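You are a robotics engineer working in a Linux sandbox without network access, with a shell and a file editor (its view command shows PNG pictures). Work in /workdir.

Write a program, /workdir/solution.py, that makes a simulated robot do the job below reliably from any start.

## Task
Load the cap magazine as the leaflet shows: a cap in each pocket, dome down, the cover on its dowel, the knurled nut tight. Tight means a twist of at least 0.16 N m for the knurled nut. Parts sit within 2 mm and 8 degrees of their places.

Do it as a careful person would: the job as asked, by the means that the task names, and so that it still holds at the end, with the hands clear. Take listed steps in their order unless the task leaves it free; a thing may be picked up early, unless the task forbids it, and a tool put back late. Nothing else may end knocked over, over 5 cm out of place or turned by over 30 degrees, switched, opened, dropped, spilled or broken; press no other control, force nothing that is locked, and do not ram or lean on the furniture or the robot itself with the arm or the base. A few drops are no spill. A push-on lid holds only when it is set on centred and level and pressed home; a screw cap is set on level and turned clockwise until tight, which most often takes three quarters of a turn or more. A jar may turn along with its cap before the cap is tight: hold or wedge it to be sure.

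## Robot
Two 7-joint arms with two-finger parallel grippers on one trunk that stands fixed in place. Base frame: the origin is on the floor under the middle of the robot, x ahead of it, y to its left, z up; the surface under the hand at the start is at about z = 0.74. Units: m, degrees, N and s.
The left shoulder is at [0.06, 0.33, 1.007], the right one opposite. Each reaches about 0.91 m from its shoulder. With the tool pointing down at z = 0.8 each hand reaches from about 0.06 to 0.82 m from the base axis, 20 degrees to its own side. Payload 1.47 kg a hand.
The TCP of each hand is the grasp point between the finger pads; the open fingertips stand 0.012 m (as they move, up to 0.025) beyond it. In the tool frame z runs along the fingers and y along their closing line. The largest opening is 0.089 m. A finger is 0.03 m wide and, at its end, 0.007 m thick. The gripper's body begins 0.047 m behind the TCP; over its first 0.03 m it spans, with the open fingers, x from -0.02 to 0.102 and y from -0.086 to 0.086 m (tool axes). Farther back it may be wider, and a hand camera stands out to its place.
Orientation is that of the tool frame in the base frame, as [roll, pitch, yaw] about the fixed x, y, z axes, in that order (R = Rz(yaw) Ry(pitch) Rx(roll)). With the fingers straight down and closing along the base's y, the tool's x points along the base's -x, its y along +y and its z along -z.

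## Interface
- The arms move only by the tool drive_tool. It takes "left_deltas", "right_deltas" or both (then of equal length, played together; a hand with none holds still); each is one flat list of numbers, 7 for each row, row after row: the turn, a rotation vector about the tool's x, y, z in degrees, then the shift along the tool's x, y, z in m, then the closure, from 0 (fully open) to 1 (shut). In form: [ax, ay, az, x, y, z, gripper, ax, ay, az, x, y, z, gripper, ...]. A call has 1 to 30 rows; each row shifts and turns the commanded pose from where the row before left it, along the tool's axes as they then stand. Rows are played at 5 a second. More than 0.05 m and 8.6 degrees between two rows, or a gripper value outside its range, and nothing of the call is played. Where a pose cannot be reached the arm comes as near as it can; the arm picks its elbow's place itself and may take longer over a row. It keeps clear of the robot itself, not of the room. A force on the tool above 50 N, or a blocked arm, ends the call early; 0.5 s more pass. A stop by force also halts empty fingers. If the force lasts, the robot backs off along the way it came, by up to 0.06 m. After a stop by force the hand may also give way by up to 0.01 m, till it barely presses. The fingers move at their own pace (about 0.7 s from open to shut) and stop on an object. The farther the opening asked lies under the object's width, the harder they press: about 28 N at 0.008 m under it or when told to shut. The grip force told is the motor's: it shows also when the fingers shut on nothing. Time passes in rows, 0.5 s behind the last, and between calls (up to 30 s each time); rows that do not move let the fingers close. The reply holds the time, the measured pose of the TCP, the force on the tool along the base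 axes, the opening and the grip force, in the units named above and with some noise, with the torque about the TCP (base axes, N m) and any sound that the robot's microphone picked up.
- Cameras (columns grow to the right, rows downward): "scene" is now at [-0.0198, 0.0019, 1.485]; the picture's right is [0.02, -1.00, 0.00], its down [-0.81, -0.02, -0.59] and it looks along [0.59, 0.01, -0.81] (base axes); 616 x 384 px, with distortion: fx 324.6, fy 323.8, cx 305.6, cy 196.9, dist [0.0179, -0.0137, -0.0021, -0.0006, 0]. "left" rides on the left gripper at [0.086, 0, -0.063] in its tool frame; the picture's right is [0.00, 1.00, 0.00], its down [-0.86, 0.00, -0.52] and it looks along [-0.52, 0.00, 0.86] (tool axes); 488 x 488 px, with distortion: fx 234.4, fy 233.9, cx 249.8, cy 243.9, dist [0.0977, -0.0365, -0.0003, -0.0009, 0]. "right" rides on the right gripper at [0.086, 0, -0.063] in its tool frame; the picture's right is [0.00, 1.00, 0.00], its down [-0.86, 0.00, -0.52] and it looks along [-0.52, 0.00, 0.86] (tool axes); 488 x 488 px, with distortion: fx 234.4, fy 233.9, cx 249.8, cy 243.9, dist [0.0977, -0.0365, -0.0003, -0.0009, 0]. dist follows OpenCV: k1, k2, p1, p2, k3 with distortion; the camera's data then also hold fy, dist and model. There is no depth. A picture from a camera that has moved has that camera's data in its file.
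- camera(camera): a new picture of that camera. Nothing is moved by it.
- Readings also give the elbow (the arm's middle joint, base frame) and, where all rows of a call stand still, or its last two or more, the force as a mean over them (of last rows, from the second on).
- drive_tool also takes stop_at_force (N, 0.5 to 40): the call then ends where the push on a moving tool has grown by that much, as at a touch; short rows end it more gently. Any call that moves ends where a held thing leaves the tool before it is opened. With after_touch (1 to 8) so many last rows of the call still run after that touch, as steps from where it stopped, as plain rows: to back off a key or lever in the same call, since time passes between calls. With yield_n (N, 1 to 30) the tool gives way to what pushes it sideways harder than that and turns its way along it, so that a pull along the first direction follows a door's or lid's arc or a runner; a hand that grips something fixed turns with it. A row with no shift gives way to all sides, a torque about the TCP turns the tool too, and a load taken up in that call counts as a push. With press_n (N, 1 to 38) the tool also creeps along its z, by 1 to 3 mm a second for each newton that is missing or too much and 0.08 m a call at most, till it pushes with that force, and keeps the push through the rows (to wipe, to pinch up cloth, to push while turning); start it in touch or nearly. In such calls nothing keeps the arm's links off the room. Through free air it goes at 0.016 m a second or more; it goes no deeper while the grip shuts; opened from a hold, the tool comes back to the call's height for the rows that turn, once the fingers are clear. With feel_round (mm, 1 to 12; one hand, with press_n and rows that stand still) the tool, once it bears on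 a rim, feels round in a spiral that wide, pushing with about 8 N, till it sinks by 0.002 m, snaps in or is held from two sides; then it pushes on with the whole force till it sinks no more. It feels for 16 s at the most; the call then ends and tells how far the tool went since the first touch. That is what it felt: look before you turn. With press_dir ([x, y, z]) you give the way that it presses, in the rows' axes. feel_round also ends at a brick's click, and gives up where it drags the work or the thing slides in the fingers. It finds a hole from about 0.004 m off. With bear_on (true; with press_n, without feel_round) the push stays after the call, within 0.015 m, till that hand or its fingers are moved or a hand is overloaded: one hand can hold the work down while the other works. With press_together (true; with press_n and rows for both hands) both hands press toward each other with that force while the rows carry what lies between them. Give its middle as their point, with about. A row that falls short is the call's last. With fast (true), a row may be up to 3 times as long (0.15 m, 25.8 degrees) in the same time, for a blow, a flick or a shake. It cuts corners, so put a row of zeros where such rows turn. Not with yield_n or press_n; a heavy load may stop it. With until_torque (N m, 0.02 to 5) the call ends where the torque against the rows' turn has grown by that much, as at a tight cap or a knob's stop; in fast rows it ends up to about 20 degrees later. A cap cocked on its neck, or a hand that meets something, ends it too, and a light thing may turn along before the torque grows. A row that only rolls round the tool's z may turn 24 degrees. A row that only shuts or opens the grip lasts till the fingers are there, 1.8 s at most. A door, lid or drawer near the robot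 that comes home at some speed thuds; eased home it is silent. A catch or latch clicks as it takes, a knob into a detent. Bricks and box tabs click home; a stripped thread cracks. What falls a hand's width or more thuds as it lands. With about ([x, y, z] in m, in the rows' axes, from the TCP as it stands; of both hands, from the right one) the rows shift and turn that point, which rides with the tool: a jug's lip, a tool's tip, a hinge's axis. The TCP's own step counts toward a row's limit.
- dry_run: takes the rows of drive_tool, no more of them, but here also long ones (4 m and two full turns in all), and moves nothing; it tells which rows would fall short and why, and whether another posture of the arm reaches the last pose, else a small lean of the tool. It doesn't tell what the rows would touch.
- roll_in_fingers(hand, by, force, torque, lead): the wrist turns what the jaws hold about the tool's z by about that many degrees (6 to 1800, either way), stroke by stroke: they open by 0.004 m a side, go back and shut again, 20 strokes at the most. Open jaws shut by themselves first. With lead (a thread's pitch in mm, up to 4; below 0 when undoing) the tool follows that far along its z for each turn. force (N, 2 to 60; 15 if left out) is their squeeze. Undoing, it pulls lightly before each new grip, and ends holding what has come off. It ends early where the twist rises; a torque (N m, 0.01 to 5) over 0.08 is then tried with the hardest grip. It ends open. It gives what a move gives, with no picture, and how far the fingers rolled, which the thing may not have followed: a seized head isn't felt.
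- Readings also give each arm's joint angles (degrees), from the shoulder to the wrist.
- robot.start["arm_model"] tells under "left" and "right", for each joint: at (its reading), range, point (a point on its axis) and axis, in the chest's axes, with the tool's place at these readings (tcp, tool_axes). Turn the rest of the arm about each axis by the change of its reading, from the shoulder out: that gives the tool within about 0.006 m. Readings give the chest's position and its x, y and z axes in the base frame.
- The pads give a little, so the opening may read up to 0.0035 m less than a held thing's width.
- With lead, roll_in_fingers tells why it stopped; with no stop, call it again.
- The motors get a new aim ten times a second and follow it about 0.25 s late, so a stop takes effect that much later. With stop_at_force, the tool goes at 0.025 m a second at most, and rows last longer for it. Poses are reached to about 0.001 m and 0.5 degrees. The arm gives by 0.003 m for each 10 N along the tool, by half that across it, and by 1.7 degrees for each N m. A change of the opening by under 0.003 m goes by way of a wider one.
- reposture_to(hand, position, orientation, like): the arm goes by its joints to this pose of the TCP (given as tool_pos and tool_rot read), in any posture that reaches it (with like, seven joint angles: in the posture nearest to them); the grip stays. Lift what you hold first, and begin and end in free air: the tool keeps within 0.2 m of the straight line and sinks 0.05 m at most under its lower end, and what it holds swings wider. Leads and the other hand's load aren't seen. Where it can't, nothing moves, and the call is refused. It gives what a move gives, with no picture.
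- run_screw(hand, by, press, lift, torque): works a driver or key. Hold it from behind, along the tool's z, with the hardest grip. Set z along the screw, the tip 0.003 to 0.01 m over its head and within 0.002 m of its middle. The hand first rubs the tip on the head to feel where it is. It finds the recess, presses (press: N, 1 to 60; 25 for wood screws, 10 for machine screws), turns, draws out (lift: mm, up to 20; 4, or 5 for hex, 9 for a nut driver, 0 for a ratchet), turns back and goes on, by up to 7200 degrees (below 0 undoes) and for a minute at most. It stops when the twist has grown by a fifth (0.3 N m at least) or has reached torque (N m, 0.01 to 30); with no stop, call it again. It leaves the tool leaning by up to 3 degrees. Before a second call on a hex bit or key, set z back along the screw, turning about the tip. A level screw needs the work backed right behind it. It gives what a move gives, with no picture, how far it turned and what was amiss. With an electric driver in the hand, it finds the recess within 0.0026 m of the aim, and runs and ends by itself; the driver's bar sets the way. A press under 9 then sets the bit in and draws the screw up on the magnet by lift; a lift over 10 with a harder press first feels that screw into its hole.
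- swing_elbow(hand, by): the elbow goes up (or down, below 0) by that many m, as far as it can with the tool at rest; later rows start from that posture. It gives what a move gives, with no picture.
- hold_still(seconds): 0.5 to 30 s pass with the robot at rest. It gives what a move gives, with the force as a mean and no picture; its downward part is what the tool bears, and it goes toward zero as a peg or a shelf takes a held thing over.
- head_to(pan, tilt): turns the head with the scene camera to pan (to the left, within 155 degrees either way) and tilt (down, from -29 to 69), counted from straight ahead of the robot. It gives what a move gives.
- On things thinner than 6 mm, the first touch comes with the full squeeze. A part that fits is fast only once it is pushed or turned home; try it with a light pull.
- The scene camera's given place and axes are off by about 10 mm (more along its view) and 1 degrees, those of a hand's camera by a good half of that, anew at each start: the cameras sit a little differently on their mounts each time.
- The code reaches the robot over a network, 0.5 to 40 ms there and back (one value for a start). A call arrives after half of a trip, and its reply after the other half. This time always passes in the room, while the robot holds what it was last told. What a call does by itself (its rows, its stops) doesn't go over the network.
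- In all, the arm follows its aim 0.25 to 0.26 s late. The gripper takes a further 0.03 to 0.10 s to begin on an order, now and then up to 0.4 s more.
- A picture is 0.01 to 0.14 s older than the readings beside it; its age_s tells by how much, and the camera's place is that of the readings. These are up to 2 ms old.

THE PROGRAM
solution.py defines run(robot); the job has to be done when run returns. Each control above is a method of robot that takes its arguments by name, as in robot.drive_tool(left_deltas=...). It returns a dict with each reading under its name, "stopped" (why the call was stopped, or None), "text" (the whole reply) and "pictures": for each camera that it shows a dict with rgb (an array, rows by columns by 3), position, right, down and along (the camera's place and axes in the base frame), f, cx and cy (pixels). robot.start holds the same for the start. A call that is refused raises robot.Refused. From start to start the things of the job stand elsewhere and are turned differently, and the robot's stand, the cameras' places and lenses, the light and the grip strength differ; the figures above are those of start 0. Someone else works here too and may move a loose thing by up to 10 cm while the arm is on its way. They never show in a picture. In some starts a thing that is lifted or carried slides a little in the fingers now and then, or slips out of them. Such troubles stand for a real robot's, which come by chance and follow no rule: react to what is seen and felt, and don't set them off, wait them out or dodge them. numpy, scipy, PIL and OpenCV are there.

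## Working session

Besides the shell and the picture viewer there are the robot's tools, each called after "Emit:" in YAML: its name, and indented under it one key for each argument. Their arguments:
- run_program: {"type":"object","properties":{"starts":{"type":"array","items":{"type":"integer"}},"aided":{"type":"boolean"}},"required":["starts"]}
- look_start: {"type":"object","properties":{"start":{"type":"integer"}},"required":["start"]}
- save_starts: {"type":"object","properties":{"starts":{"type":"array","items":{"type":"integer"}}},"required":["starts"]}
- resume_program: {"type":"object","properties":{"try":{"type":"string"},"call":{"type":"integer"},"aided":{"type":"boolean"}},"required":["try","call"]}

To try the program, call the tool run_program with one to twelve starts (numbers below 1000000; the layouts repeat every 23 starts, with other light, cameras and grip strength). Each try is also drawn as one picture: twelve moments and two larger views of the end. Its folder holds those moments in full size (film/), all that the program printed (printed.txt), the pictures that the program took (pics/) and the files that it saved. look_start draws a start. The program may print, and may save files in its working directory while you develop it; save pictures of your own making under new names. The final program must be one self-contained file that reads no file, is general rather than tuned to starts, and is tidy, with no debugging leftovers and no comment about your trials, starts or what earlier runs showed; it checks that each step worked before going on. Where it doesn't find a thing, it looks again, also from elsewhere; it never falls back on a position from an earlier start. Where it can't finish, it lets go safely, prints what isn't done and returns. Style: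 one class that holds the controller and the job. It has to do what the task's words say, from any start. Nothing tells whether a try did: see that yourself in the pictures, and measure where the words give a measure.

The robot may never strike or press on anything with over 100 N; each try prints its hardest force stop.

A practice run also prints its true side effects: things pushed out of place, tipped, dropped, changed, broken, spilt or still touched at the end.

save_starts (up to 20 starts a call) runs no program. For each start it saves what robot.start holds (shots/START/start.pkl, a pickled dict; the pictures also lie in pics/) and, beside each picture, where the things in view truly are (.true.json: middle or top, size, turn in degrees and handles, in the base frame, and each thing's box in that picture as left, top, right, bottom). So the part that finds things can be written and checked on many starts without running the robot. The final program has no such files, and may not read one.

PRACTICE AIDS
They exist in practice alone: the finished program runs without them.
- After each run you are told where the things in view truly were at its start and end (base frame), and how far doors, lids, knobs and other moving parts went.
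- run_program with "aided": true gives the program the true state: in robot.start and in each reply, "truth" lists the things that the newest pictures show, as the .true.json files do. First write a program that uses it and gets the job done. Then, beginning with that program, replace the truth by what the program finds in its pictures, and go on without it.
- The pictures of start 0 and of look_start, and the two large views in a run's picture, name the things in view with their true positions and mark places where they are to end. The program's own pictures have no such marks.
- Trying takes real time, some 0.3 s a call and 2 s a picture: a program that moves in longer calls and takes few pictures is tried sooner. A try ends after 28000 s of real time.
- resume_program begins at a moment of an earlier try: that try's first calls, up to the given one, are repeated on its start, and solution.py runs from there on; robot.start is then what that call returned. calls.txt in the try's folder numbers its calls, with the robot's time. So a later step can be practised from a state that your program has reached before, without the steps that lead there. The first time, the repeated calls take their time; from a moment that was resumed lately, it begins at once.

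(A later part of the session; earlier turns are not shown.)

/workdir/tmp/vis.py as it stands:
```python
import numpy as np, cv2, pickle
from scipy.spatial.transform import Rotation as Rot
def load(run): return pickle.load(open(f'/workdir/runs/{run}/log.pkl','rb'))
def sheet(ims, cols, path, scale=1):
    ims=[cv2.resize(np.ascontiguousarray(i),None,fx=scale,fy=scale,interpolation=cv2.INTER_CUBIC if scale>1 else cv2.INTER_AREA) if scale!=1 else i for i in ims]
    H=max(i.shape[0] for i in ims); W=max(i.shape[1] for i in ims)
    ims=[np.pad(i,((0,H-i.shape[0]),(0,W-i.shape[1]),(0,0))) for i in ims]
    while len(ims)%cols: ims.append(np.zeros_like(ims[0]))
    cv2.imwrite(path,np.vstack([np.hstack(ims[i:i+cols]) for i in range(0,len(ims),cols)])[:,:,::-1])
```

```bash
cd /workdir; cat src/3_parts.py
```

```text
    # ------------------------------------------------------------------ finding the parts

    def on_bench(self, point):
        x, y, _ = self.carry(np.linalg.inv(self.magazine), point)
        return -0.42 < x < 0.36 and abs(y) < 0.65

    def printed(self, view, point):
        """Whether the line of sight to a point on the bench meets the leaflet first."""
        if self.leaflet is None:
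            return False
        eye, point = self.carry(np.linalg.inv(self.leaflet), [self.eye(view)[0], point])
        face = [-np.cos(LEAFLET_LEAN), 0, np.sin(LEAFLET_LEAN)]
        crossing = eye + (point - eye) * (eye @ face) / ((eye - point) @ face)
        return point[0] > 0 and abs(crossing[1]) < LEAFLET_HALF + 0.005

    @staticmethod
    def hull(pixels):
        """The middle and the area of the convex hull of some pixels."""
        moments = cv2.moments(cv2.convexHull(pixels.astype(np.float32)))
        area = moments['m00']
        return np.array([moments['m10'], moments['m01']]) / area if area else pixels.mean(0), area

    def blob(self, view, pixels, rise):
        """A patch of pixels as a thing whose middle is that high over its ground: place and true area."""
        middle, area = self.hull(pixels)
        ray = self.on_level(view, middle, self.bench + rise + 0.002 * np.arange(34 * self.stock_taken, -1, -1))
        at = ray[np.argmax(ray[:, 2] - rise < self.ground(self.obstacles(loose=False), ray) + 0.001)]
        origin, axes = self.eye(view)
        depth = (at - origin) @ axes[:, 2]
        area *= (1000 * depth / view.f) ** 2 * depth / np.linalg.norm(at - origin)
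        colour = view.colour[pixels[:, 1], pixels[:, 0]].mean(0)
        return Record(at=at, area=area, colour=colour, pixel=middle, pixels=pixels)

    def blobs(self, view, mask, rise):
        """The patches of a mask that lie wholly in view, near enough and over the bench."""
        count, labels, boxes, _ = cv2.connectedComponentsWithStats(mask.astype(np.uint8))
        found = []
        for label in range(1, count):
            left, top, width, tall, size = boxes[label]
            if size >= 10 and min(left, top) > 0 and left + width < mask.shape[1]:
                patch = labels[top:top + tall, left:left + width] == label
                found.append(self.blob(view, np.argwhere(patch)[:, ::-1] + [left, top], rise))
        return [blob for blob in found
                if self.on_bench(blob.at) and self.remoteness(view, blob.at) < 1 and not self.printed(view, blob.at)]

    @staticmethod
    def remoteness(view, point):
        """Under 1 where a picture shows a point steeply enough to place it."""
        offset = view.position - point
        return np.hypot(*offset[:2]) / (0.12 + 0.9 * offset[2])

    def unexplained(self, view, mask, kind):
        """The mask without what the seated parts of a kind put into it."""
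        circles = {'cap': ((0.0095, 0.012, (0, 0)), (0.0095, 0.024, (0, 0))),
                   'cover': ((0.0185, 0.003, (0, 0)), (0.0185, 0.017, (0, 0)))}[kind]
        mask = binary_fill_holes(mask).astype(np.uint8)
        for thing in self.seated.values():
            if thing.kind == kind:
                points = np.vstack([self.ring(radius, height, 16, middle) for radius, height, middle in circles])
                pixels = np.round(self.project(view, self.carry(thing.pose, points))).astype(np.int32)
                cv2.fillConvexPoly(mask, cv2.convexHull(pixels), 0)
        return cv2.morphologyEx(mask, cv2.MORPH_OPEN, np.ones((3, 3)))

    def sightings(self, view):
        """The loose parts that a hand camera's picture shows: kind, middle, pixel and turn."""
        colour = cv2.GaussianBlur(view.colour, (0, 0), 0.7)
        warmth = self.warmth(colour)
        gold = colour[..., 1] - colour[..., 2] > 0.52 * (colour[..., 0] - colour[..., 2])
        found = []

        def note(kind, blob, turn=0.0):
            found.append(Record(kind=kind, at=blob.at, pixel=blob.pixel, turn=turn))

        blue = (warmth < -0.22) | (colour[..., 2] - colour[..., 0] > 0.55)
        for blob in self.blobs(view, blue, PARTS['rotor'].middle):
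            if 4500 < blob.area < 12500 and blob.colour[2] > 0.7:
                note('rotor', blob)
        for blob in self.blobs(view, self.unexplained(view, (warmth > 0.15) & ~gold, 'cap'), PARTS['cap'].middle):
            if 100 < blob.area < 900 and blob.colour[1] - blob.colour[2] > 0.12 * (blob.colour[0] - blob.colour[2]):
                along = cv2.PCACompute(blob.pixels.astype(float), None)[1][0]
                first = (blob.pixels - blob.pixel) @ along > 0
                for half in (first, ~first) if blob.area > 470 else (slice(None),):
                    note('cap', self.blob(view, blob.pixels[half], PARTS['cap'].middle))
        yellow = self.blobs(view, self.unexplained(view, (warmth > 0.2) & gold, 'cover'), PARTS['nut'].middle)
        bosses = sorted((blob for blob in yellow if 420 < blob.area < 1600),
                        key=lambda blob: -self.warmth(blob.colour))
        eyes = [blob for blob in yellow if 90 < blob.area < 420]
        for boss in bosses:
            ways = [self.on_level(view, eye.pixel, boss.at[2] - 0.0055) - boss.at for eye in eyes]
            ways = [way for way in ways if abs(np.hypot(*way[:2]) - DOWEL_AT) < 0.008]
            if ways and 'cover' not in self.seated and not any(seen.kind == 'cover' for seen in found):
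                note('cover', boss, np.arctan2(ways[0][1], ways[0][0]))
            elif self.warmth(boss.colour) < 0.56 or boss.colour[0] < 1.7:
                note('nut', boss)
        wanted = {self.kind_for(place) for step in STEPS for place in step if place not in self.seated}
        return [seen for seen in found if seen.kind in wanted]

    def shown_at(self, view, thing):
        """Where in a picture the middle of a part's coloured patch should lie."""
        points = self.middle_of(thing) if thing.kind == 'cover' else self.outline(thing)
        return self.hull(self.project(view, points))[0]

    def in_full_view(self, view, thing):
        return self.in_view(view, self.outline(thing), 0.004).all()

    def update(self, view):
        """Brings the loose parts up to date with a picture; gives the numbers of those it shows."""
        fresh, shown = dict(enumerate(self.sightings(view))), set()
        pairs = []
        for (index, seen), thing in product(fresh.items(), self.loose.values()):
            level = self.middle_of(thing)[2]
            shift = self.on_level(view, seen.pixel, level) - self.on_level(view, self.shown_at(view, thing), level)
            if np.linalg.norm(shift) < (0.035 if thing.kind == 'rotor' else 0.015):
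                pairs.append((seen.kind != thing.kind, np.linalg.norm(shift), index, thing.number, shift))
        for mistaken, gap, index, number, shift in sorted(pairs, key=lambda pair: pair[:2]):
            thing = self.loose[number]
            if index in fresh and number not in shown and (not mistaken or thing.kind == 'cover'):
                seen = fresh.pop(index)
                shown.add(number)
                if not mistaken and (thing.doubt or not thing.exact) and self.in_full_view(view, thing):
                    turn = self.wrap(seen.turn - self.turn_of(thing.pose))
                    if seen.kind == 'cover' and abs(turn) > 0.07:
                        thing.pose = thing.pose @ self.pose(turn=turn)
                    if gap > 0.002:
                        thing.pose = self.shifted(thing.pose, shift)
        for thing in self.loose.values():
            middle = self.middle_of(thing)
            if thing.number not in shown and not thing.exact and self.in_full_view(view, thing) \
                    and self.remoteness(view, middle) < 0.75 and not self.behind_dish(view, [middle], 0.08, 0.075)[0]:
                thing.doubt = True
        for seen in fresh.values():
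            self.numbered += 1
            pose = self.pose(seen.at - [0, 0, PARTS[seen.kind].middle], seen.turn)
            self.loose[self.numbered] = Record(number=self.numbered, kind=seen.kind, pose=pose,
                                               exact=False, doubt=self.stock_taken, failures=[])
            shown.add(self.numbered)
        return shown

    def pocket_turn(self, view, pose):
        """Turns a rotor's rough pose till its pockets lie on the dark spots of the picture."""
        points = self.ring(POCKET_AT, DISC_TOP, 96)
        blue = self.sample(view, view.layers[BLUE], self.carry(pose, points))
        seen = self.in_view(view, self.carry(pose, points))
        wave = ((blue - np.median(blue)) * seen * np.exp(8j * np.arctan2(points[:, 1], points[:, 0]))).sum()
        return pose @ self.pose(turn=np.angle(wave) / 8)

    def pin_turn(self, views, pose):
        """Turns a rotor's pose by whole pockets, so that its two pin holes lie on its y axis."""
        def darkness(view, turn):
            turned, levels = pose @ self.pose(turn=turn), []
            for radius in (0.0012, 0.0048):
                ring = self.ring(radius, DISC_TOP, 12, (0, PIN_AT))
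                points = self.carry(turned, ring)
                free = ~self.behind(view, turned, ring, 0.015, 0.03) & self.in_view(view, points)
                if free.sum() < 7:
                    return 0.0
                levels.append(np.median(self.sample(view, view.colour.sum(2), points[free])))
            return np.log((levels[1] + 0.1) / (levels[0] + 0.1))

        def evidence(turn):
            return 0.2 * (turn == 0) + sum(darkness(view, turn + half) for view in views for half in (0, np.pi))

        return pose @ self.pose(turn=max(np.radians([0, 45, -45, 90]), key=evidence))

    def measure(self, thing, views):
        """Refines where a part lies and how it is turned; gives how well its edges match."""
        rough = self.pocket_turn(views[-1], thing.pose) if thing.kind == 'rotor' else thing.pose
        part = PARTS[thing.kind]
        toppled = part.round and thing.pose[2, 2] < 0.99

        def place(values):
            turn = values[3] if toppled or not part.round else 0
            return self.shifted(self.swung(rough, [0, 0, turn], part.middle), values[:3])

        values, matched = self.fit(thing.kind, views, place, [0.005, 0.005, 0.0002, 0.1], (7, 4, 2.5, 2), toppled)
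        thing.pose = self.pin_turn(views, place(values)) if thing.kind == 'rotor' else place(values)
        return matched

    def rest(self, thing):
        """Squares a part that lies nearly flat or upright, and sets it on what it nearly touches;
        tells how far its lowest point is from that."""
        lean, toward = self.lean_of(thing.pose)
        square = np.round(lean / (np.pi / 2)) * np.pi / 2
        if abs(lean - square) < np.radians(10 if PARTS[thing.kind].round else 2.5):
            axis = [np.sin(square) * np.cos(toward), np.sin(square) * np.sin(toward), np.cos(square)]
            thing.pose = self.aligned(thing.pose, axis, PARTS[thing.kind].middle)
        lowest = self.outline(thing)[:, 2].min()
        gap = min(self.footing(thing) - lowest, self.bench - lowest, key=abs)
        if abs(gap) < 0.0025:
            thing.pose = self.raised(thing.pose, gap)
        return abs(gap)

    def mouth(self, view, pose):
        """How much brighter a cap's rim shows than its bore; nought where the mouth faces away."""
        if self.facing(view, pose) < 0.35:
            return 0.0
        rim, bore = (self.sample(view, view.colour[..., 0], self.carry(pose, self.ring(radius, CAP_HEIGHT, 24)))
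                     for radius in (CAP_RIM, 0.0048))
        return np.clip(np.median(np.log((rim + 0.05) / (bore + 0.05))), -1, 1)

    def orient(self, thing, views):
        """Fits a part that may lie any way round, and at any height; gives how well it matches."""
        part, results = PARTS[thing.kind], []
        rough = self.pocket_turn(views[-1], thing.pose) if thing.kind == 'rotor' else thing.pose
        leans = ((0, 1), (45, 4), (90, 8), (135, 4), (180, 1)) if part.round else ((0, 1), (15, 4))

        def place(start, values):
            return self.shifted(self.swung(start, values[3:], part.middle), values[:3])

        for lean, count in leans:
            for axis in self.ring(np.sin(np.radians(lean - 0.1)), np.cos(np.radians(lean - 0.1)), count):
                placed = partial(place, self.aligned(rough, axis, part.middle))
                values, matched = self.fit(thing.kind, views, placed, [0.005, 0.005, 0.008, 0.3, 0.3, 0.3],
                                           (10, 6, 4, 2.5, 2), part.round)
                thing.pose = placed(values)
                oddities = int(self.rest(thing) > 0.0025) + int(0.01 < abs(thing.pose[2, 2]) < 0.999)
                hollow = np.mean([self.mouth(view, thing.pose) for view in views]) if thing.kind == 'cap' else 0
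                results.append((matched + 0.2 * hollow - 0.07 * oddities, matched, thing.pose))
        _, matched, thing.pose = max(results, key=lambda result: result[0])
        if thing.kind == 'rotor':
            thing.pose = self.pin_turn(views, thing.pose)
        return matched

    def triangulate(self, thing, views):
        """Slides a part along the first picture's line of sight to where the others show it too."""
        middle = self.middle_of(thing)
        ray = self.on_level(views[0], self.project(views[0], middle), self.bench + np.arange(0.006, 0.11, 0.001))
        misses = 60 * np.abs(ray[:, 2] - middle[2])
        for view in views[1:]:
            pixels = self.project(view, ray) + self.shown_at(view, thing) - self.project(view, middle)
            gaps = [np.linalg.norm(pixels - seen.pixel, axis=1) for seen in self.sightings(view)]
            misses += np.min([*gaps, np.full(len(ray), 12)], 0)
        thing.pose = self.shifted(thing.pose, ray[misses.argmin()] - middle)

    def inspect(self, thing):
        """Views a part from three sides to learn how it lies; it may be gone, or in its place."""
        hand = self.nearer_hand(self.middle_of(thing))
        near = self.distance(hand, self.middle_of(thing)) < 0.64
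        views, shown = [], False
        for roll, tilt in ((0, 0), (70, 0), (-70, 0)) if near else ((0, 30), (55, 52), (-55, 52)):
            distance = 0.165 if PARTS[thing.kind].round else 0.22
            view = self.look_at(hand, self.middle_of(thing), distance, roll, tilt)
            views.insert(len(views) if shown else 0, view)
            shown = shown or thing.number in self.update(view)
        self.triangulate(thing, views)
        matched = self.orient(thing, views)
        thing.doubt, thing.exact = False, True
        for place in self.open_places(thing.kind):
            change = np.linalg.inv(self.seat(place)) @ thing.pose
            turned = {'rotor': abs(change[0, 0]), 'cover': change[0, 0]}.get(thing.kind, 1)
            if np.hypot(*change[:2, 3]) < 0.015 and turned > 0.98 and self.sits(place, views):
                self.take_as_seated(place)
                del self.loose[thing.number]
                return
        middle = self.middle_of(thing)
        twin = any(other is not thing and np.linalg.norm(self.middle_of(other) - middle) < 0.011
                   for other in (*self.loose.values(), *self.seated.values()))
        if twin or (matched < 0.45 and not shown):
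            del self.loose[thing.number]

    def open_places(self, kind):
        return [place for step in STEPS for place in step if place not in self.seated and self.kind_for(place) == kind]

    def take_as_seated(self, place):
        self.seated[place] = Record(number=0, kind=self.kind_for(place), pose=self.seat(place))

    def sits(self, place, views):
        """Whether the pictures show the right part down on its seat; the nut must also be tight."""
        kind, seat = self.kind_for(place), self.seat(place)
        values, matched = self.fit(kind, views, lambda values: seat @ self.pose(values[:3], values[3]),
                                   [0.0004, 0.0004, 0.002, 0.02], (5, 3, 2))
        if kind == 'cap':
            rim = self.carry(seat, self.ring(CAP_RIM, CAP_HEIGHT, 24))
            copper = any(np.median(self.sample(view, self.warmth(view.colour), rim)) > 0.1 for view in views)
            return copper and matched > 0.36 and np.abs(values[:3]).max() < 0.0027
        return matched > 0.45 and np.abs(values[:3]).max() < 0.002 and (kind != 'nut' or self.nut_tight)

    def check_pockets(self):
        """Views the rotor from two sides to learn which pockets hold a cap, as far as none is covered."""
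        middle = self.carry(self.magazine, [0, 0, DISH_RIM])
        views = [self.look_at(self.nearer_hand(middle), middle, 0.17, roll, 10) for roll in (60, -60)]
        for pocket in range(len(POCKET_ANGLES)):
            gaps = [np.hypot(*(self.outline(thing) - self.seat(pocket)[:3, 3])[:, :2].T).min()
                    for thing in self.loose.values() if self.middle_of(thing)[2] > self.bench + DISH_RIM]
            if self.sits(pocket, views):
                self.take_as_seated(pocket)
            elif min(gaps, default=1) > 0.025:
                self.seated.pop(pocket, None)
        for view in views:
            self.update(view)
        self.pockets_checked = True

    def search(self, kind):
        """Looks over the bench till a part of that kind is known: as at first, then from elsewhere."""
        others = ((0.14, 0.06), (0.12, 0.33), (-0.08, 0.45), (-0.17, 0.05))
        for arguments, hand in product(((), (others, 0.27)), HANDS):
            for view in self.survey(hand, *arguments):
                self.update(view)
            if any(thing.kind == kind for thing in self.loose.values()):
                return
        raise RuntimeError('no %s was found' % kind)
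```

```bash
cd /workdir; cat src/4_plan.py
```

```text
    # ------------------------------------------------------------------ planning grips

    def pinch(self, thing, heading, tilt, end_tilt, floors, offset):
        """Finds where a part lies best between the fingers, at least offset off their middle, if they
        must stay above one floor as they grip it, and above another, counted from its lowest point,
        once the tool has gone over to end_tilt. Gives None where they would not get hold of it.
        span: the room that it takes between them before they square it; width: afterwards."""
        part, axes = PARTS[thing.kind], self.attitude(heading, tilt)
        axis = thing.pose[:3, 2] @ axes
        endwise = abs(axis[1]) > ENDWISE
        level, width = (part.band[1] / 2, part.band[1]) if endwise else (np.mean(part.band), part.width)
        middle = self.carry(thing.pose, [0, 0, level])
        outline = (self.outline(thing) - middle) @ axes
        depth = -(outline @ [np.sin(end_tilt), 0, -np.cos(end_tilt)]).min()
        aside, inside = np.mgrid[-0.022:0.0221:0.0005, -0.012:0.016:0.00025]
        along = np.linspace(-0.5, 0.5, 9)[:, None, None] * np.ptp(part.band)
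        overlap = np.minimum(0.5 * (FINGER_HALF - np.abs(aside + along * axis[0])), inside - along * axis[2])
        hold = np.clip(overlap, 0, 0.006).mean(0) * (aside * offset >= offset ** 2)
        for angle, room in ((tilt, middle[2] - floors[0]), (end_tilt, depth - floors[1])):
            hold *= FINGER_HALF * abs(np.sin(angle)) + aside * np.sin(angle) + inside * np.cos(angle) < room + 1e-5
        best = np.argmax(hold - 0.01 * np.abs(aside) - 0.001 * inside)
        if hold.flat[best] < 0.0006:
            return None
        low, high = (outline[:, 1].min(), outline[:, 1].max()) if part.round else (-width / 2, width / 2)
        return Record(heading=heading - self.lean_of(thing.pose)[1], tilt=tilt, end_tilt=end_tilt, level=level,
                      width=width, span=max(width, round(high - low, 3)), hold=hold.flat[best],
                      at=[aside.flat[best], -(low + high) / 2, self.tip_length(width) - inside.flat[best]])

    def grips(self, thing, leans, floor, cramped):
        """The grips from which a turn about the closing line leaves a part at one of the leans;
        for a cramped place also those that take it askew or with the edge of the fingers."""
        lean, toward = self.lean_of(thing.pose)
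        axis = thing.pose[:3, 2]
        floors = max(self.footing(thing), self.outline(thing)[:, 2].min()) + FINGER_GAP, floor
        for heading in toward + np.radians(np.arange(0, 360, 15)):
            ahead, across, upward = axis @ self.pose(turn=heading)[:3, :3]
            if 0.07 < abs(across) < 0.99 and not (cramped and PARTS[thing.kind].round):
                continue
            if abs(across) > ENDWISE:
                turns = [0.0] * (90 in leans)
            else:
                turns = self.wrap(np.arctan2(ahead, upward) - np.radians(leans))
            for turn, tilt, offset in product(turns, GRIP_TILTS, GRIP_OFFSETS if cramped else (0,)):
                if GRIP_TILTS[0] - 0.02 < tilt + turn < GRIP_TILTS[-1] + 0.02:
                    grip = self.pinch(thing, heading, tilt, tilt + turn, floors, offset)
                    if grip:
                        yield grip

    def grip_pose(self, thing, grip):
        axes = self.attitude(self.lean_of(thing.pose)[1] + grip.heading, grip.tilt)
        return self.pose(self.carry(thing.pose, [0, 0, grip.level]) - axes @ grip.at, axes=axes)

    def gripped(self, thing, grip, tool):
        """A part's pose in the tool frame, once the fingers have centred and squared it."""
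        in_tool = np.linalg.inv(tool) @ thing.pose
        axis = in_tool[:3, 2] * ([0, 1, 0] if abs(in_tool[1, 2]) > ENDWISE else [1, 0, 1])
        in_tool = self.aligned(in_tool, axis / np.linalg.norm(axis), grip.level)
        return self.shifted(in_tool, [0, -self.carry(in_tool, [0, 0, grip.level])[1], 0])

    def effort(self, hand, tool, opening, blocks, slack=0.0):
        """How awkward a pose is, with the way down to it from above; infinite if it cannot be had."""
        spare, bend, turn = self.posture(hand, tool)
        spare = min(spare, self.posture(hand, self.raised(tool, 0.05))[0])
        if spare < 0.012 or bend < np.radians(16) or abs(turn) > np.radians(160):
            return np.inf
        points = self.carry(tool, self.gripper_points(opening))
        room = self.clearance(blocks, points) + slack
        if room < 0.0008 or points[:, 2].min() < self.bench + 0.0005 \
                or np.abs(points[:, 1] - self.magazine[1, 3]).max() > 0.7:
            return np.inf
        return 0.006 / room + 0.03 / min(spare, 0.1) + 0.15 * turn ** 2

    def leads_on(self, thing, pose, blocks):
        """Whether a part left at that pose stands upright, or is easy to grip for the next quarter turn."""
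        if pose[2, 2] > 0.7:
            return True
        left = Record(number=thing.number, kind=thing.kind, pose=pose)
        grips = self.grips(left, (0,) if pose[2, 2] > -0.7 else (90, -90), FINGER_GAP, False)
        return any(self.effort(hand, self.grip_pose(left, grip), grip.span + 0.012, blocks) < 1.5
                   for grip, hand in product(grips, HANDS))

    def plan(self, thing, goals, leans, floor, cramped):
        """The easiest hand, grip and goal that take a part straight to one of the goals. Each time
        that there was none, the fingers may go a little nearer to what is in the way."""
        slack = 0.001 * min(3, sum(hand is None for hand, _ in thing.failures))
        blocks, options = self.obstacles(thing), []
        for grip, hand in product(self.grips(thing, leans, floor, cramped), HANDS):
            tool = self.grip_pose(thing, grip)
            cost, play = min((self.effort(hand, tool, grip.span + play, blocks, slack) + extra, play)
                             for play, extra in ((0.012, 0), (0.005, 4)))
            cost += 3 * abs(grip.tilt) + 0.001 / grip.hold + 600 * (grip.span - grip.width)
            cost += 0.4 * (hand in self.parked)
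            cost += 3 * sum(other == hand and np.abs(failed - tool)[:3, :3].max() < 0.3
                            for other, failed in thing.failures)
            options.append(Record(cost=cost, hand=hand, grip=grip, play=play, slack=slack, tool=tool))
        best, least, tried = None, np.inf, set()
        for option in sorted(options, key=lambda option: option.cost):
            hand, grip = option.hand, option.grip
            style = hand, grip.tilt, round(grip.end_tilt, 1), grip.width
            if option.cost + 0.6 >= least:
                break
            if style in tried and PARTS[thing.kind].round:
                continue
            tried.add(style)
            in_tool = self.gripped(thing, grip, option.tool)
            for goal in goals(hand, grip, in_tool):
                tool = goal.pose @ np.linalg.inv(in_tool)
                cost = option.cost + goal.cost + self.effort(hand, tool, grip.width + goal.play, blocks)
                if cost < least and self.leads_on(thing, goal.pose, blocks):
                    best, least, option.goal = option, cost, goal
        return best

    def seat_goals(self, places, hand, grip, in_tool):
        """The ways to put a held part into the magazine. entry: the height from which it is guided;
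        press: how much lower it is driven; enough: the height under which it is in."""
        def headed(pose, heading):
            tool = pose @ np.linalg.inv(in_tool)
            return pose @ self.pose(turn=heading - self.angles_of(tool)[0])

        for place in places:
            seat = self.seat(place)
            goal = partial(Record, place=place, cost=0, play=0.0045)
            if place in ('rotor', 'cover'):
                for turn in (0, np.pi) if place == 'rotor' else (0,):
                    yield goal(pose=seat @ self.pose(turn=turn), entry=SPINDLE_TOP - SEAT_HEIGHTS[place],
                               press=0.001, enough=0.002)
            elif place == 'nut':
                for roll in np.radians([0, -45, 45]) if abs(grip.end_tilt) < 0.01 else ():
                    pose = self.raised(self.magazine, SPINDLE_TOP - 0.002)
                    yield goal(pose=headed(pose, self.bearing(hand, seat[:3, 3]) + roll), entry=0.002,
                               press=0.002, enough=0.001)
            else:
                lowest = self.carry(np.linalg.inv(in_tool), self.gripper_points(grip.width))[:, 2].min()
                lift = max(0.0005, DISC_TOP + 0.002 - lowest)
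                for across in np.radians([90, -90, 80, -80, 100, -100]):
                    heading = self.turn_of(seat) + POCKET_ANGLES[place] + across
                    yield goal(pose=headed(self.raised(seat, lift), heading), entry=DISC_TOP - lift,
                               press=0.0, enough=0.006 - lift)

    def free_spots(self, thing):
        """Places on open bench to set a part down and take it anew."""
        radius = np.hypot(*self.part_points(thing.kind)[:, :2].T).max() + 0.035
        spots = np.mgrid[0.36:0.7:0.04, -0.44:0.45:0.04, self.bench:1:1].reshape(3, -1).T
        spots = spots[self.beside(self.obstacles(thing), spots).min(0) > radius]
        home = min(HANDS, key=lambda hand: self.distance(hand, self.magazine[:3, 3]))
        spots = [spot for spot in spots if thing.kind == 'cap' or self.distance(home, spot) < 0.62]
        return sorted(spots, key=lambda spot: np.linalg.norm(spot - thing.pose[:3, 3]))

    def bench_goals(self, thing, spots, hand, grip, in_tool):
        """The ways to set a held part down at one of the spots."""
        spots = [spot for spot in spots if 0.36 < self.distance(hand, spot) < (0.58 if thing.kind == 'cap' else 0.65)]
        for spot, roll in product(spots[:24], np.radians([0, -45, 45, -90, 90])):
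            axes = self.attitude(self.bearing(hand, spot) + roll, grip.end_tilt) @ in_tool[:3, :3]
            pose = self.pose(spot - [0, 0, (self.part_points(thing.kind) @ axes[2]).min()], axes=axes)
            yield Record(place='bench', pose=pose, play=0.012, cost=3 * np.linalg.norm(spot - thing.pose[:3, 3]))

    def choose(self, places):
        """A part for the places and its next move: into the magazine, or else to the open bench,
        stood upright if that can be done, or else a quarter turn nearer to that."""
        kind = self.kind_for(places[0])
        part = PARTS[kind]
        things = sorted((thing for thing in self.loose.values() if thing.kind == kind), key=lambda thing: (
            len(thing.failures) // 2, self.middle_of(thing)[2] < self.bench + DISH_FLOOR, thing.pose[2, 2] < 0.99))
        for thing in things:
            aside = partial(self.bench_goals, thing, self.free_spots(thing))
            ends = ((0,), (90, -90), (180,)) if part.round else ((0,),)
            stages = [(partial(self.seat_goals, places), (0,), part.floor, False)]
            stages += [(aside, leans, FINGER_GAP if part.round else part.floor, cramped)
                       for cramped, leans in product((False, True), ends)]
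            plans = []
            for plan in filter(None, (self.plan(thing, *stage) for stage in stages)):
                plans.append((plan.cost + len(plans), plan))
                if plan.cost < 10:
                    break
            if plans:
                return thing, min(plans, key=lambda ranked: ranked[0])[1]
        return things[0], None
```

```bash
cd /workdir; cat src/5_job.py; cat tail.py
```

```text
    # ------------------------------------------------------------------ handling

    def holds(self):
        return self.held.grip.width - 0.0045 < self.opening(self.held.hand) < self.held.grip.span + 0.002

    def held_pose(self):
        return self.tool(self.held.hand) @ self.held.in_tool

    def tool_for(self, pose):
        return pose @ np.linalg.inv(self.held.in_tool)

    def on_thread(self, thing):
        x, y, z = self.carry(np.linalg.inv(self.magazine), thing.pose[:3, 3])
        return thing.kind == 'nut' and np.hypot(x, y) < 0.005 and z > SEAT_HEIGHTS['nut'] - 0.003

    def approach(self, thing, plan):
        """Looks at a part twice on the way down to it; tells whether it lies as planned."""
        hand, grip, planned, views = plan.hand, plan.grip, thing.pose.copy(), []
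        for opening, back, above in ((FULL_OPENING, 0.03, 0.03), (grip.span + plan.play, 0.0, 0.0)):
            self.set_fingers(hand, opening)
            tool = self.over(thing, grip, 0.016 + above)
            if not self.travel(hand, self.within_reach(hand, self.shifted(tool, -back * tool[:3, 2]), 0.008)):
                return False
            views.append(self.look(hand))
            if len(views) == 1:
                self.update(views[0])
            matched = self.measure(thing, views[-1:])
            change = np.linalg.inv(planned) @ thing.pose
            if matched < 0.45 - 0.04 * min(len(thing.failures), 4) or np.linalg.norm(change[:3, 3]) > 0.015:
                thing.pose, thing.doubt = planned, True
                return False
            if Rotation.from_matrix(change[:3, :3]).magnitude() > np.radians(10):
                return False
        first = thing.pose.copy()
        if self.measure(thing, views) < 0.45 or np.linalg.norm((thing.pose - first)[:3, 3]) > 0.001:
            thing.pose = first
        fingers = self.carry(self.grip_pose(thing, grip), self.gripper_points(grip.span + plan.play))
        return self.clearance(self.obstacles(thing), fingers) > -plan.slack

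    def over(self, thing, grip, gap):
        """The gripping pose, raised till the fingers end that far above the part."""
        tool = self.grip_pose(thing, grip)
        lowest = self.carry(tool, self.gripper_points(grip.width))[:, 2].min()
        return self.raised(tool, self.outline(thing)[:, 2].max() - lowest + gap)

    def pick(self, thing, plan):
        """Grips a part and lifts it; tells whether it was gripped."""
        hand, grip = plan.hand, plan.grip
        if not self.approach(thing, plan):
            return False
        tool, over = self.grip_pose(thing, grip), self.over(thing, grip, 0.004)
        self.settle(hand, over, 0.001)
        if self.move(hand, tool, step=0.005, stop_at_force=5):
            self.rise(hand, 0.001, 0.005)
        else:
            self.settle(hand, tool, 0.0008)
        if self.miss(hand, tool) < 0.003:
            self.set_fingers(hand, 0)
            self.held = Record(hand=hand, thing=thing, grip=grip, in_tool=self.gripped(thing, grip, self.tool(hand)))
            if self.holds() and (not self.on_thread(thing) or self.unscrew()):
                self.rise(hand, 0.032, 0.008, stop_at_force=25)
                return True
            self.held = None
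            self.set_fingers(hand, max(self.opening(hand) + 0.004, grip.span + plan.play))
        self.move(hand, self.raised(over, 0.01), step=0.007)
        thing.doubt = True
        return False

    def let_go(self, play):
        """Opens the fingers a little and draws them up off the part."""
        hand, thing = self.held.hand, self.held.thing
        thing.pose, thing.exact = self.held_pose(), True
        self.set_fingers(hand, max(self.held.grip.width, self.opening(hand)) + play)
        self.held = None
        self.rise(hand, 0.05 if thing.kind == 'rotor' else 0.035, 0.007)

    def bring(self, pose):
        """Carries the held part to a pose; tells whether it got there in the fingers."""
        return self.holds() and self.travel(self.held.hand, self.tool_for(pose)) and self.holds()

    def check_hold(self):
        """Measures how the part sits in the fingers now, as it may have slid or swung; tells
        whether it can be put in like that."""
        held, view = self.held, self.look(self.held.hand)
        part, start = PARTS[held.thing.kind], held.in_tool

        def in_tool(values):
            swung = self.swung(start @ self.pose(turn=values[4]), [0, values[3], 0], held.grip.level)
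            return self.shifted(swung, values[:3] @ view.tool[:3, :3])

        values, matched = self.fit(held.thing.kind, [view], lambda values: view.tool @ in_tool(values),
                                   [0.0006, 0.0006, 0.002, 0.03, 0.03], (9, 5, 3, 2))
        if matched > 0.4 and (not part.round or np.linalg.norm(values[:3]) > 0.0016 or abs(values[3]) > 0.08):
            held.in_tool = in_tool(values)
        if held.thing.kind == 'nut':
            return (np.abs(held.in_tool[0, 2:]) < [0.08, 0.002]).all()
        return part.round or matched > 0.3

    def put_in(self, goal):
        """Carries the held part over its goal and lowers it; tells whether it went all the way."""
        hand, entry = self.held.hand, self.raised(goal.pose, goal.entry + 0.003)
        if not (self.bring(self.raised(entry, 0.012)) and self.check_hold()):
            return False
        self.settle(hand, self.tool_for(entry))
        for attempt in range(3):
            if attempt:
                self.ask('drive_tool', **{hand + '_deltas': ([0.0] * 6 + [self.closure[hand]]) * 2},
                         press_n=8, feel_round=3, press_dir=(-self.tool(hand)[2, :3]).tolist())
            self.rise(hand, (goal.pose - self.held_pose())[2, 3] - goal.press, 0.003, stop_at_force=10)
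            if not self.holds():
                return False
            if (self.held_pose() - goal.pose)[2, 3] < goal.enough:
                return True
        self.move(hand, self.tool_for(entry), step=0.005, stop_at_force=25)
        return False

    def put_down(self, goal):
        """Sets the held part on the bench; tells whether it got there in the fingers."""
        hand, thing = self.held.hand, self.held.thing
        if not self.bring(self.raised(goal.pose, 0.012)):
            return False
        self.settle(hand, self.tool_for(self.raised(goal.pose, 0.007)))
        self.rise(hand, (goal.pose - self.held_pose())[2, 3] - 0.0005, 0.002, stop_at_force=3)
        if not self.holds():
            return False
        self.let_go(goal.play)
        thing.doubt = self.rest(thing) > 0.0025
        return True

    def put_aside(self):
        """Frees the hand: sets its part on open bench, or looks where it fell."""
        hand, thing, blocks = self.held.hand, self.held.thing, self.obstacles(self.held.thing)
        goals = self.bench_goals(thing, self.free_spots(thing), hand, self.held.grip, self.held.in_tool)
        goals = sorted(goals, key=lambda goal: goal.cost + self.effort(
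            hand, self.tool_for(goal.pose), self.held.grip.width + goal.play, blocks))
        if any(self.put_down(goal) for goal in goals[:3]):
            return
        if self.holds():
            self.rise(hand, self.bench - self.tool(hand)[2, 3], 0.005, stop_at_force=3)
            self.let_go(0.012)
            thing.doubt = True
            return
        self.held = None
        del self.loose[thing.number]
        for x, y, _ in (self.tool(hand)[:3, 3], thing.pose[:3, 3]):
            self.update(self.look_at(hand, [x, y, self.bench], 0.28))

    def roll(self, by, **options):
        hand = self.held.hand
        reply = self.ask('roll_in_fingers', hand=hand, by=by, lead=THREAD_PITCH * np.sign(by), **options)
        self.closure[hand] = float(np.clip(1 - self.opening(hand) / FULL_OPENING, 0, 1))
        return reply['stopped'] or ''

    def tighten(self):
        """Runs the nut down till it takes the torque, lets go and unwinds the wrist."""
        hand, stopped = self.held.hand, ''
        for _ in range(6):
            stopped = self.roll(1440, force=20, torque=NUT_TORQUE)
            if stopped or (self.held_pose() - self.seat('nut'))[2, 3] < -0.003:
                break
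        self.nut_tight = 'rose to the torque' in stopped
        self.let_go(0.009)
        step = self.pose(turn=np.radians(self.now[hand + '_joint angles'][6]) / 12)
        self.move(hand, *(self.tool(hand) @ np.linalg.matrix_power(step, count) for count in range(1, 7)))

    def unscrew(self):
        """Takes a nut that did not seat off the thread again; tells whether it is free and held."""
        self.nut_tight = False
        for _ in range(5):
            self.roll(-1440, force=40)
            if self.holds():
                self.set_fingers(self.held.hand, 0)
                return True
        return False

    # ------------------------------------------------------------------ the job

    def take_stock(self):
        for hand in HANDS:
            self.park(hand)
        self.find_magazine()
        self.magazine = self.calibrate('right')
        views = self.survey('right')
        self.arm_offset['left'] = (self.magazine - self.calibrate('left'))[:3, 3]
        views += self.survey('left')
        self.spot_furniture(views)
        for view in views:
            for thing in map(self.loose.get, self.update(view)):
                if thing.kind == 'rotor' and self.in_full_view(view, thing):
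                    self.measure(thing, [view])
        self.stock_taken = True

    def transfer(self, thing, plan):
        """Takes a part to the goal of a plan; tells whether it is there."""
        if not self.pick(thing, plan):
            return False
        if plan.goal.place == 'bench':
            return self.put_down(plan.goal)
        if not self.put_in(plan.goal):
            return False
        if thing.kind == 'nut':
            self.tighten()
        else:
            self.let_go(plan.goal.play)
        thing.doubt = not self.sits(plan.goal.place, [self.look(plan.hand)])
        if not thing.doubt:
            self.take_as_seated(plan.goal.place)
            del self.loose[thing.number]
        return not thing.doubt

    def load(self, places):
        """Moves a part into one of the places, or to where it can be gripped better."""
        thing, plan = self.choose(places)
        if plan is None:
            thing.doubt = True
            thing.failures.append((None, np.eye(4)))
        elif not self.transfer(thing, plan):
            thing.failures.append((plan.hand, plan.tool))
            self.pockets_checked = False
        elif thing.kind == 'cap' and not self.open_places('cap'):
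            self.pockets_checked = False
        if len(thing.failures) > 12:
            raise RuntimeError('the %s could not be put in' % thing.kind)

    def missing(self):
        """The open places of the leaflet's first unfinished step."""
        steps = ([place for place in step if place not in self.seated] for step in STEPS)
        return next(filter(None, steps), [])

    def advance(self):
        """Does the next thing that the job needs."""
        self.loose = {number: thing for number, thing in self.loose.items() if self.open_places(thing.kind)}
        places, kinds = self.missing(), [thing.kind for thing in self.loose.values()]
        doubtful = [thing for thing in self.loose.values() if thing.doubt]
        if self.held:
            self.put_aside()
        elif doubtful:
            self.inspect(doubtful[0])
        elif 'rotor' in self.seated and 'cover' not in self.seated and not self.pockets_checked:
            self.check_pockets()
        elif self.kind_for(places[0]) not in kinds:
            self.search(self.kind_for(places[0]))
        else:
            self.load(places)

    def work(self):
        self.take_stock()
        for _ in range(120):
            if not self.missing():
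                return
            self.advance()
        raise RuntimeError('too many tries went wrong')

    def withdraw(self):
        if self.held:
            self.put_aside()
        for hand in HANDS:
            self.park(hand)

    def run(self):
        trouble = None
        for stage in (self.work, self.withdraw):
            try:
                stage()
            except (RuntimeError, self.robot.Refused) as error:
                trouble = trouble or error
        undone = [self.kind_for(place) for step in STEPS for place in step if place not in self.seated]
        if undone:
            print('Not done (%s): %s' % (trouble, ', '.join('%d %s' % (undone.count(kind), kind)
                                                            for kind in PARTS if kind in undone)))


def run(robot):
    MagazineLoader(robot).run()


# ---- development logging
import pickle, time, traceback
np.set_printoptions(suppress=True, precision=3, linewidth=200)
DROPS = {}      # development: how many carries of each kind are let fall on purpose
SEED = 0
DROP_RANGE = (0.0, 0.13)


def brief(thing):
    lean, toward = MagazineLoader.lean_of(thing.pose)
    mid = MagazineLoader.carry(thing.pose, [0, 0, PARTS[thing.kind].middle])
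    return '%s#%d(%.1f %.1f %.1f lean %.0f to %.0f turn %.0f%s)' % (thing.kind, thing.number, *mid * 1000, np.degrees(lean), np.degrees(toward), np.degrees(MagazineLoader.turn_of(thing.pose)), ' ?' * bool(thing.doubt))


class Dev(MagazineLoader):
    def __init__(self, robot):
        super().__init__(robot)
        self.log, self.calls, self.t0, self.lines, self.lastfit, self.carries = [], 0, time.time(), [], None, 0

    def ask(self, control, **arguments):
        reply = super().ask(control, **arguments)
        self.calls += 1
        odd = {k: v for k, v in reply.items() if not k.startswith(('left', 'right', 'chest', 'head', 'text', 'truth', 'clock', 'pictures', 'stopped', 'taken'))}
        if odd or reply.get('stopped'):
            self.note('reply', control, (reply.get('stopped') or '')[:110], odd, arguments.get('stop_at_force', ''))
        return reply

    def note(self, *a):
        self.lines.append(' '.join(str(x) for x in (self.calls, len(self.log), self.now['clock'], *a)))

    def look(self, camera):
        view = super().look(camera)
        stack = [f.name for f in traceback.extract_stack()[-9:-1]]
        stack = [n for k, n in enumerate(stack) if n not in stack[k + 1:]][-3:]
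        state = {k: v for k, v in self.__dict__.items() if k not in ('robot', 'log', 'lines')}
        state['now'] = {k: v for k, v in self.now.items() if k not in ('pictures', 'arm_model', 'text')}
        self.log.append(dict(cam=camera, stack=stack, pic=self.now['pictures'][camera], state=pickle.dumps(state)))
        return view

    def fit(self, *a, **k):
        self.lastfit = super().fit(*a, **k)
        return self.lastfit

    def fitted(self):
        return self.lastfit[0] * 1000, round(self.lastfit[1], 2)

    def calibrate(self, hand):
        pose = super().calibrate(hand)
        self.note('calib', hand, pose[:3, 3] * 1000, np.degrees(self.turn_of(pose)).round(2), self.mount_error[hand] * 1000, round(self.lastfit[1], 2), 'reading', self.reading_offset[hand] * 1000)
        return pose

    def take_stock(self):
        super().take_stock()
        self.note('tray', None if self.tray is None else ((self.tray - self.magazine)[:2, 3] * 1000, np.degrees(self.turn_of(self.tray)).round()), 'leaflet', None if self.leaflet is None else (self.leaflet[:2, 3], np.degrees(self.turn_of(self.leaflet)).round()))
        self.note('things', len(self.loose), [(t.kind, *t.pose[:2, 3].round(3).tolist()) for t in self.loose.values()])

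    def update(self, view):
        before = {n: t.doubt for n, t in self.loose.items()}
        shown = super().update(view)
        new, missed = [brief(t) for n, t in self.loose.items() if n not in before and self.stock_taken], [brief(t) for n, t in self.loose.items() if t.doubt and before.get(n) is False]
        if new or missed: self.note('update new', new, 'missed', missed)
        return shown

    def measure(self, thing, views):
        m = super().measure(thing, views)
        if m < 0.55 or thing.pose[2, 2] < 0.99: self.note('measure', len(views), brief(thing), round(m, 2))
        return m

    def orient(self, thing, views):
        m = super().orient(thing, views)
        self.note('orient', brief(thing), round(m, 2))
        return m

    def choose(self, places):
        t = time.process_time()
        thing, plan = super().choose(places)
        if plan: self.note('plan', brief(thing), plan.hand, np.degrees([self.angles_of(plan.tool)[0], plan.grip.tilt, plan.grip.end_tilt]).round(), 'at', np.array(plan.grip.at) * 1000, 'span', plan.grip.span, 'play', plan.play, '->', plan.goal.place, plan.goal.pose[:2, 3], 'cost %.1f cpu %.1f' % (plan.cost, time.process_time() - t))
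        else: self.note('NO PLAN', brief(thing))
        return thing, plan

    def pick(self, thing, plan):
        ok = super().pick(thing, plan)
        if not ok: self.note('PICK FAILED', brief(thing), self.opening(plan.hand))
        return ok

    def check_hold(self):
        before = self.held.in_tool
        ok = super().check_hold()
        self.note('hold' if ok else 'BAD HOLD', self.held.thing.kind, *self.fitted(), 'adopted' * (self.held.in_tool is not before))
        return ok

    def put_in(self, goal):
        self.carries += 1
        kind = self.held.thing.kind
        if not hasattr(self, 'rng'): self.rng, self.drops = np.random.default_rng(SEED + int(self.magazine[1, 3] * 1e7) % 100000), dict(DROPS)
        if self.drops.get(kind) and self.holds() and self.rng.random() < (0.6 if kind == 'cap' else 1):
            self.drops[kind] -= 1
            hand, start = self.held.hand, self.held_pose()
            if kind == 'cap':
                r, a = self.rng.uniform(0.02, 0.10), self.rng.uniform(0, 6.28)
                at = self.carry(self.magazine, [r * np.cos(a), r * np.sin(a), 0.075])
            else:
                way = start[:3, 3] - self.magazine[:3, 3]
                at = self.magazine[:3, 3] + way / np.linalg.norm(way) * self.rng.uniform(*DROP_RANGE)
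                at[2] = self.bench + 0.06
            tool = self.tool_for(self.pose(at, axes=goal.pose[:3, :3]))
            points = np.vstack([self.gripper_points(0.03), self.carry(self.held.in_tool, self.part_points(kind))])
            self.travel(hand, self.within_reach(hand, self.clear_above(tool, points, self.obstacles(self.held.thing))))
            self.note('DROPPED ON PURPOSE', kind, (self.held_pose() - self.magazine)[:3, 3] * 1000)
            self.set_fingers(hand, self.held.grip.width + 0.012)
            self.set_fingers(hand, 0)
        ok = super().put_in(goal)
        self.note('put_in' if ok else 'PUT FAILED', goal.place, (self.held_pose() - goal.pose)[:3, 3] * 1000, self.opening(self.held.hand))
        return ok

    def put_down(self, goal):
        thing = self.held.thing
        if not self.holds(): return False
        ok = super().put_down(goal)
        self.note('put_down' if ok else 'PUT DOWN FAILED', brief(thing))
        return ok

    def sits(self, place, views):
        ok = super().sits(place, views)
        caller = traceback.extract_stack()[-2].name
        if caller == 'check_pockets':
            self.pocket_notes.append('%s:%s%s z%.1f m%.2f' % (place, '+' if ok else '-', '' if ok == (place in self.seated) else 'CHANGED', self.lastfit[0][2] * 1000, self.lastfit[1]))
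        else:
            self.note('CLAIMED' * bool(ok and caller == 'inspect'), 'sits' if ok else 'NOT SEATED', place, *self.fitted())
        return ok

    def check_pockets(self):
        self.pocket_notes = []
        super().check_pockets()
        self.note('pockets', ' | '.join(self.pocket_notes))

    def search(self, kind):
        self.note('SEARCH', kind)
        super().search(kind)


def run(robot):
    job = Dev(robot)
    try:
        job.run()
    except BaseException:
        job.lines.append(traceback.format_exc())
        print(traceback.format_exc()[-600:])
    for k in range(0, len(job.log), 40): pickle.dump(job.log[k:k + 40], open('log%d.pkl' % (k // 40), 'wb'))
    open('notes.txt', 'w').write('\n'.join(job.lines) + '\n')
    print('real', round(time.time() - job.t0), 'pics', len(job.log))
```

```bash
cd /workdir/tmp; cat m4.py; echo ------; cat m3.py; echo -----; cat ed.py; echo ----; cat dev.py; cat n.sh; ls ../runs | tail -30
```

```text
from dev import *
from multiprocessing import Pool
import json
class V(core.MagazineLoader):
    mode=0
    def edges_of(s,kind,view,pose,whole=False):
        p,n,l=super().edges_of(kind,view,pose,whole)
        if kind=='cap' and not whole and s.mode:
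            bore=np.hypot(*p[:,:2].T)<0.007
            l=np.where(bore,3,l)
            if s.mode==2: l=np.where(bore,l,4)
        return p,n,l
def one(run):
    L=load(run); out=[]
    T=json.load(open(glob.glob(f'/workdir/shots/{int(run.split("start")[1])%23}/pics/*scene*.true.json')[0]))['things']
    T=np.array([t['centre'][:2] for t in T if 'cap' in t['name']])
    for i in range(23,min(len(L)-1,100)):
        st=L[i]['stack']
        if L[i]['cam']=='scene': continue
        j,v=at(L,i,cls=V); v.layers=np.vstack([v.layers,[v.colour[...,0],v.colour[...,0]-0.6*v.colour[...,2]]])
        if st[-1]=='approach':
            c=j.carry(v.tool,[0,0,0.04]); t=min(j.loose.values(),key=lambda t:np.hypot(*(j.middle_of(t)-c)[:2]))
            d=np.hypot(*(T-t.pose[:2,3]).T)
            if t.kind!='cap' or t.pose[2,2]<.99 or d.min()>.006: continue
            tr=T[d.argmin()]; items=[('appr2' if L[i-1]['stack'][-1]=='approach' else 'appr1',t.pose,[.005,.005,.0002],(7,4,2.5,2),tr)]
        elif 'check_pockets' in st:
            items=[('pocket',j.seat(p),[.0004,.0004,.002],(5,3,2),j.seat(p)[:2,3]) for p in range(8) if p in j.seated]
        elif st[-1]=='transfer' and 'rotor' in j.seated and 'cover' not in j.seated:
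            k,_=at(L,i+1); items=[('sits',j.seat(p),[.0004,.0004,.002],(5,3,2),j.seat(p)[:2,3]) for p in range(8) if p in k.seated and p not in j.seated]
        elif st[-1]=='check_hold' and j.held.thing.kind=='cap':
            p=j.held_pose(); items=[('hold',p,[.0006,.0006,.002],(9,5,3,2),p[:2,3])]
        else: continue
        for name,pose,spread,reach,tr in items:
            row=[]
            for j.mode in (0,1,2):
                vals,m=j.fit('cap',[v],lambda x:j.shifted(pose,x),spread,reach); row+=[m,*((pose[:2,3]+vals[:2]-tr)*1000),vals[2]*1000]
            out.append((name,row))
    return out
with Pool(2) as p: R=[r for o in p.imap(one,runs(*sys.argv[1:])) for r in o]
for name in ('appr1','appr2','hold','sits','pocket'):
    A=np.array([r for n,r in R if n==name]); print(name,len(A))
    for m in range(3):
        a=A[:,4*m:4*m+4]; print('  mode',m,'matched',np.percentile(a[:,0],[0,2,10,50]).round(2),'xy rms',np.sqrt((a[:,1:3]**2).mean()).round(3),'z',np.percentile(a[:,3],[0,5,50,95,100]).round(2))
------
from dev import *
from multiprocessing import Pool
def one(run):
    L=load(run); out=[]
    groups=[]; i=0
    while i<len(L):
        st=L[i]['stack']; n=2 if 'check_pockets' in st else 3 if 'inspect' in st else 0
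        if n and i+n<=len(L): groups.append(list(range(i,i+n))); i+=n
        else: i+=1
    for g in groups:
        views=[at(L,i)[1] for i in g]; j,_=at(L,g[-1])
        if 'rotor' not in j.seated or 'cover' in j.seated: continue
        for pk in range(8):
            seat=j.seat(pk)
            if not all(j.in_view(v,j.carry(seat,j.ring(.008,.023,12))).all() for v in views): continue
            rim=j.carry(seat,j.ring(core.CAP_RIM,core.CAP_HEIGHT,24))
            cop=[np.median(j.sample(v,j.warmth(v.colour),rim)) for v in views]
            if max(cop)<0.1: continue
            vals,m=j.fit('cap',views,lambda x:seat@j.pose(x[:3],x[3]),[0.0004,0.0004,0.002,0.02],(5,3,2))
            out.append((run,g[0],len(g),pk,pk in j.seated,round(m,2),round(np.abs(vals[:3]).max()*1000,1),np.round(cop,2).tolist()))
    return out
with Pool(2) as p: R=[r for o in p.imap(one,runs(*sys.argv[1:])) for r in o]
print(len(R))
for r in R:
    if not r[4] or r[5]<0.52: print(r)
-----
def sub(path, old, new, count=1):
    s=open(path).read()
    assert s.count(old)>=1, (path, old)
    if count==1: assert s.count(old)==1, (path, old, s.count(old))
    open(path,'w').write(s.replace(old,new))
H,S,P,L,J=['/workdir/src/%s.py'%n for n in ('1_head','2_see','3_parts','4_plan','5_job')]
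T='/workdir/tail.py'
----
import sys, pickle, types, os
sys.path.insert(0,'/workdir'); sys.path.insert(0,'/workdir/tmp')
import numpy as np, cv2, glob
import core
from core import Record, PARTS
from vis import sheet
np.set_printoptions(suppress=True, precision=3, linewidth=200)
def load(run):
    d=f'/workdir/runs/{run}'
    if not os.path.exists(d): d=glob.glob(d+'*')[0]
    return [e for f in sorted(glob.glob(d+'/log*.pkl')) for e in pickle.load(open(f,'rb'))]
def runs(*pre):
    return [os.path.basename(d) for p in pre for d in sorted(glob.glob(f'/workdir/runs/{p}*')) if glob.glob(d+'/log*.pkl')]
class Fake:
    start={}
    def camera(s,camera): return {'pictures':{camera:s.pic}}
def restore(j,blob,cam):
    st=pickle.loads(blob)
    if 'things' in st:      # old layout
        m=st.pop('magazine'); j.magazine=m.get(cam,None) if m else None
        if j.magazine is None and m: j.magazine=m['right']
        things=st.pop('things'); held=st.pop('held'); filled=st.pop('filled'); rotor=st.pop('rotor'); cov=st.pop('covered')
        j.loose={}; j.seated={}
        for n,t in enumerate(things): j.loose[n+1]=Record(number=n+1,kind=t.kind,pose=t.pose,doubt=False,failures=[])
        j.numbered=50; j.stock_taken=bool(things)
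        for k,p in enumerate(list(filled)+['rotor']*(rotor is not None)+['cover']*cov): j.seated[p]=Record(number=20+k,kind=j.kind_for(p),pose=j.seat(p),doubt=False,failures=[])
        if st['leaflet'] is not None: st['leaflet'].pose[2,3]=j.bench
        for h,hd in held.items(): j.held=Record(hand=h,thing=Record(number=0,kind=hd.thing.kind,pose=hd.thing.pose),in_tool=hd.in_tool,grip=Record(level=np.mean(PARTS[hd.thing.kind].band),width=PARTS[hd.thing.kind].width))
    j.__dict__.update(st)
    if 'bias' in st: j.reading_offset={h:st['bias'][h]-st['arm_offset'][h] for h in st['bias']}
    if isinstance(j.leaflet,Record): j.leaflet=j.leaflet.pose
    if isinstance(j.tray,Record): j.tray=j.pose(j.carry(j.magazine,[-.0145,-.23,0]))
    for t in j.loose.values():
        if not hasattr(t,'exact'): t.exact=False
def at(L,i,state=None,cls=None):
    """job in the state at picture `state` (default i), and the view of picture i"""
    f=Fake(); j=(cls or core.MagazineLoader)(f); restore(j,L[i]['state'],L[i]['cam']); f.pic=L[i]['pic']
    v=j.look(L[i]['cam'])
    if state is not None: restore(j,L[state]['state'],L[i]['cam'])
    return j,v
def brief(thing):
    M=core.MagazineLoader
    lean, toward = M.lean_of(thing.pose); mid = M.carry(thing.pose, [0, 0, PARTS[thing.kind].middle])
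    return '%s#%d(%.1f %.1f %.1f lean %.0f to %.0f turn %.0f%s)' % (thing.kind, thing.number, *mid * 1000, np.degrees(lean), np.degrees(toward), np.degrees(M.turn_of(thing.pose)), ' ?' * bool(getattr(thing,'doubt',0)))
def overlay(j,v,items,k=3,box=None,pad=25,whole=False,size=None):
    im=cv2.resize(v.rgb,None,fx=k,fy=k,interpolation=cv2.INTER_CUBIC); allp=[]
    for kind,pose in items:
        p,n,_=j.edges_of(kind,v,pose,whole); uv=j.project(v,j.carry(pose,p)) if len(p) else np.zeros((0,2)); allp.append(j.project(v,j.carry(pose,j.part_points(kind))))
        for u in uv: cv2.circle(im,tuple(np.round((u+.5)*k-.5).astype(int)),1,(0,255,0),-1)
    if box is None:
        uv=np.vstack(allp); c=(uv.min(0)+uv.max(0))/2; h=np.ptp(uv,axis=0).max()/2+pad; box=np.clip([*(c-h),*(c+h)],0,488).astype(int)
    im=im[box[1]*k:box[3]*k,box[0]*k:box[2]*k]
    return cv2.resize(im,(size,size),interpolation=cv2.INTER_AREA) if size and im.size else im
grep -v " hold \| put_in \|  sits [0-9rcn]\|calib\|things \|tray \|roll_in_fingers  \| measure .* \(0\.[6-9]\|1\.0\)[0-9]*$\| plan .*lean 0 to 0.*-> [0-9] " /workdir/runs/$1/notes.txt | sed 's/pockets.*CHANGED.*/& !!/; /!!$/!s/pockets .*/pockets/; s/; the commanded pose.*{/ {/; s/ at \[[^]]*\] span/ span/' | cut -c1-${2:-170}
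019_start9
020_start0
020_start12
020_start14
020_start4
020_start6
020_start9
021_start101
021_start17
021_start18
021_start19
021_start20
021_start202
021_start21
021_start22
021_start303
021_start404
022_start202
023_start23
023_start24
023_start25
023_start26
023_start27
023_start28
023_start29
023_start30
023_start31
023_start33
023_start34
023_start44
```

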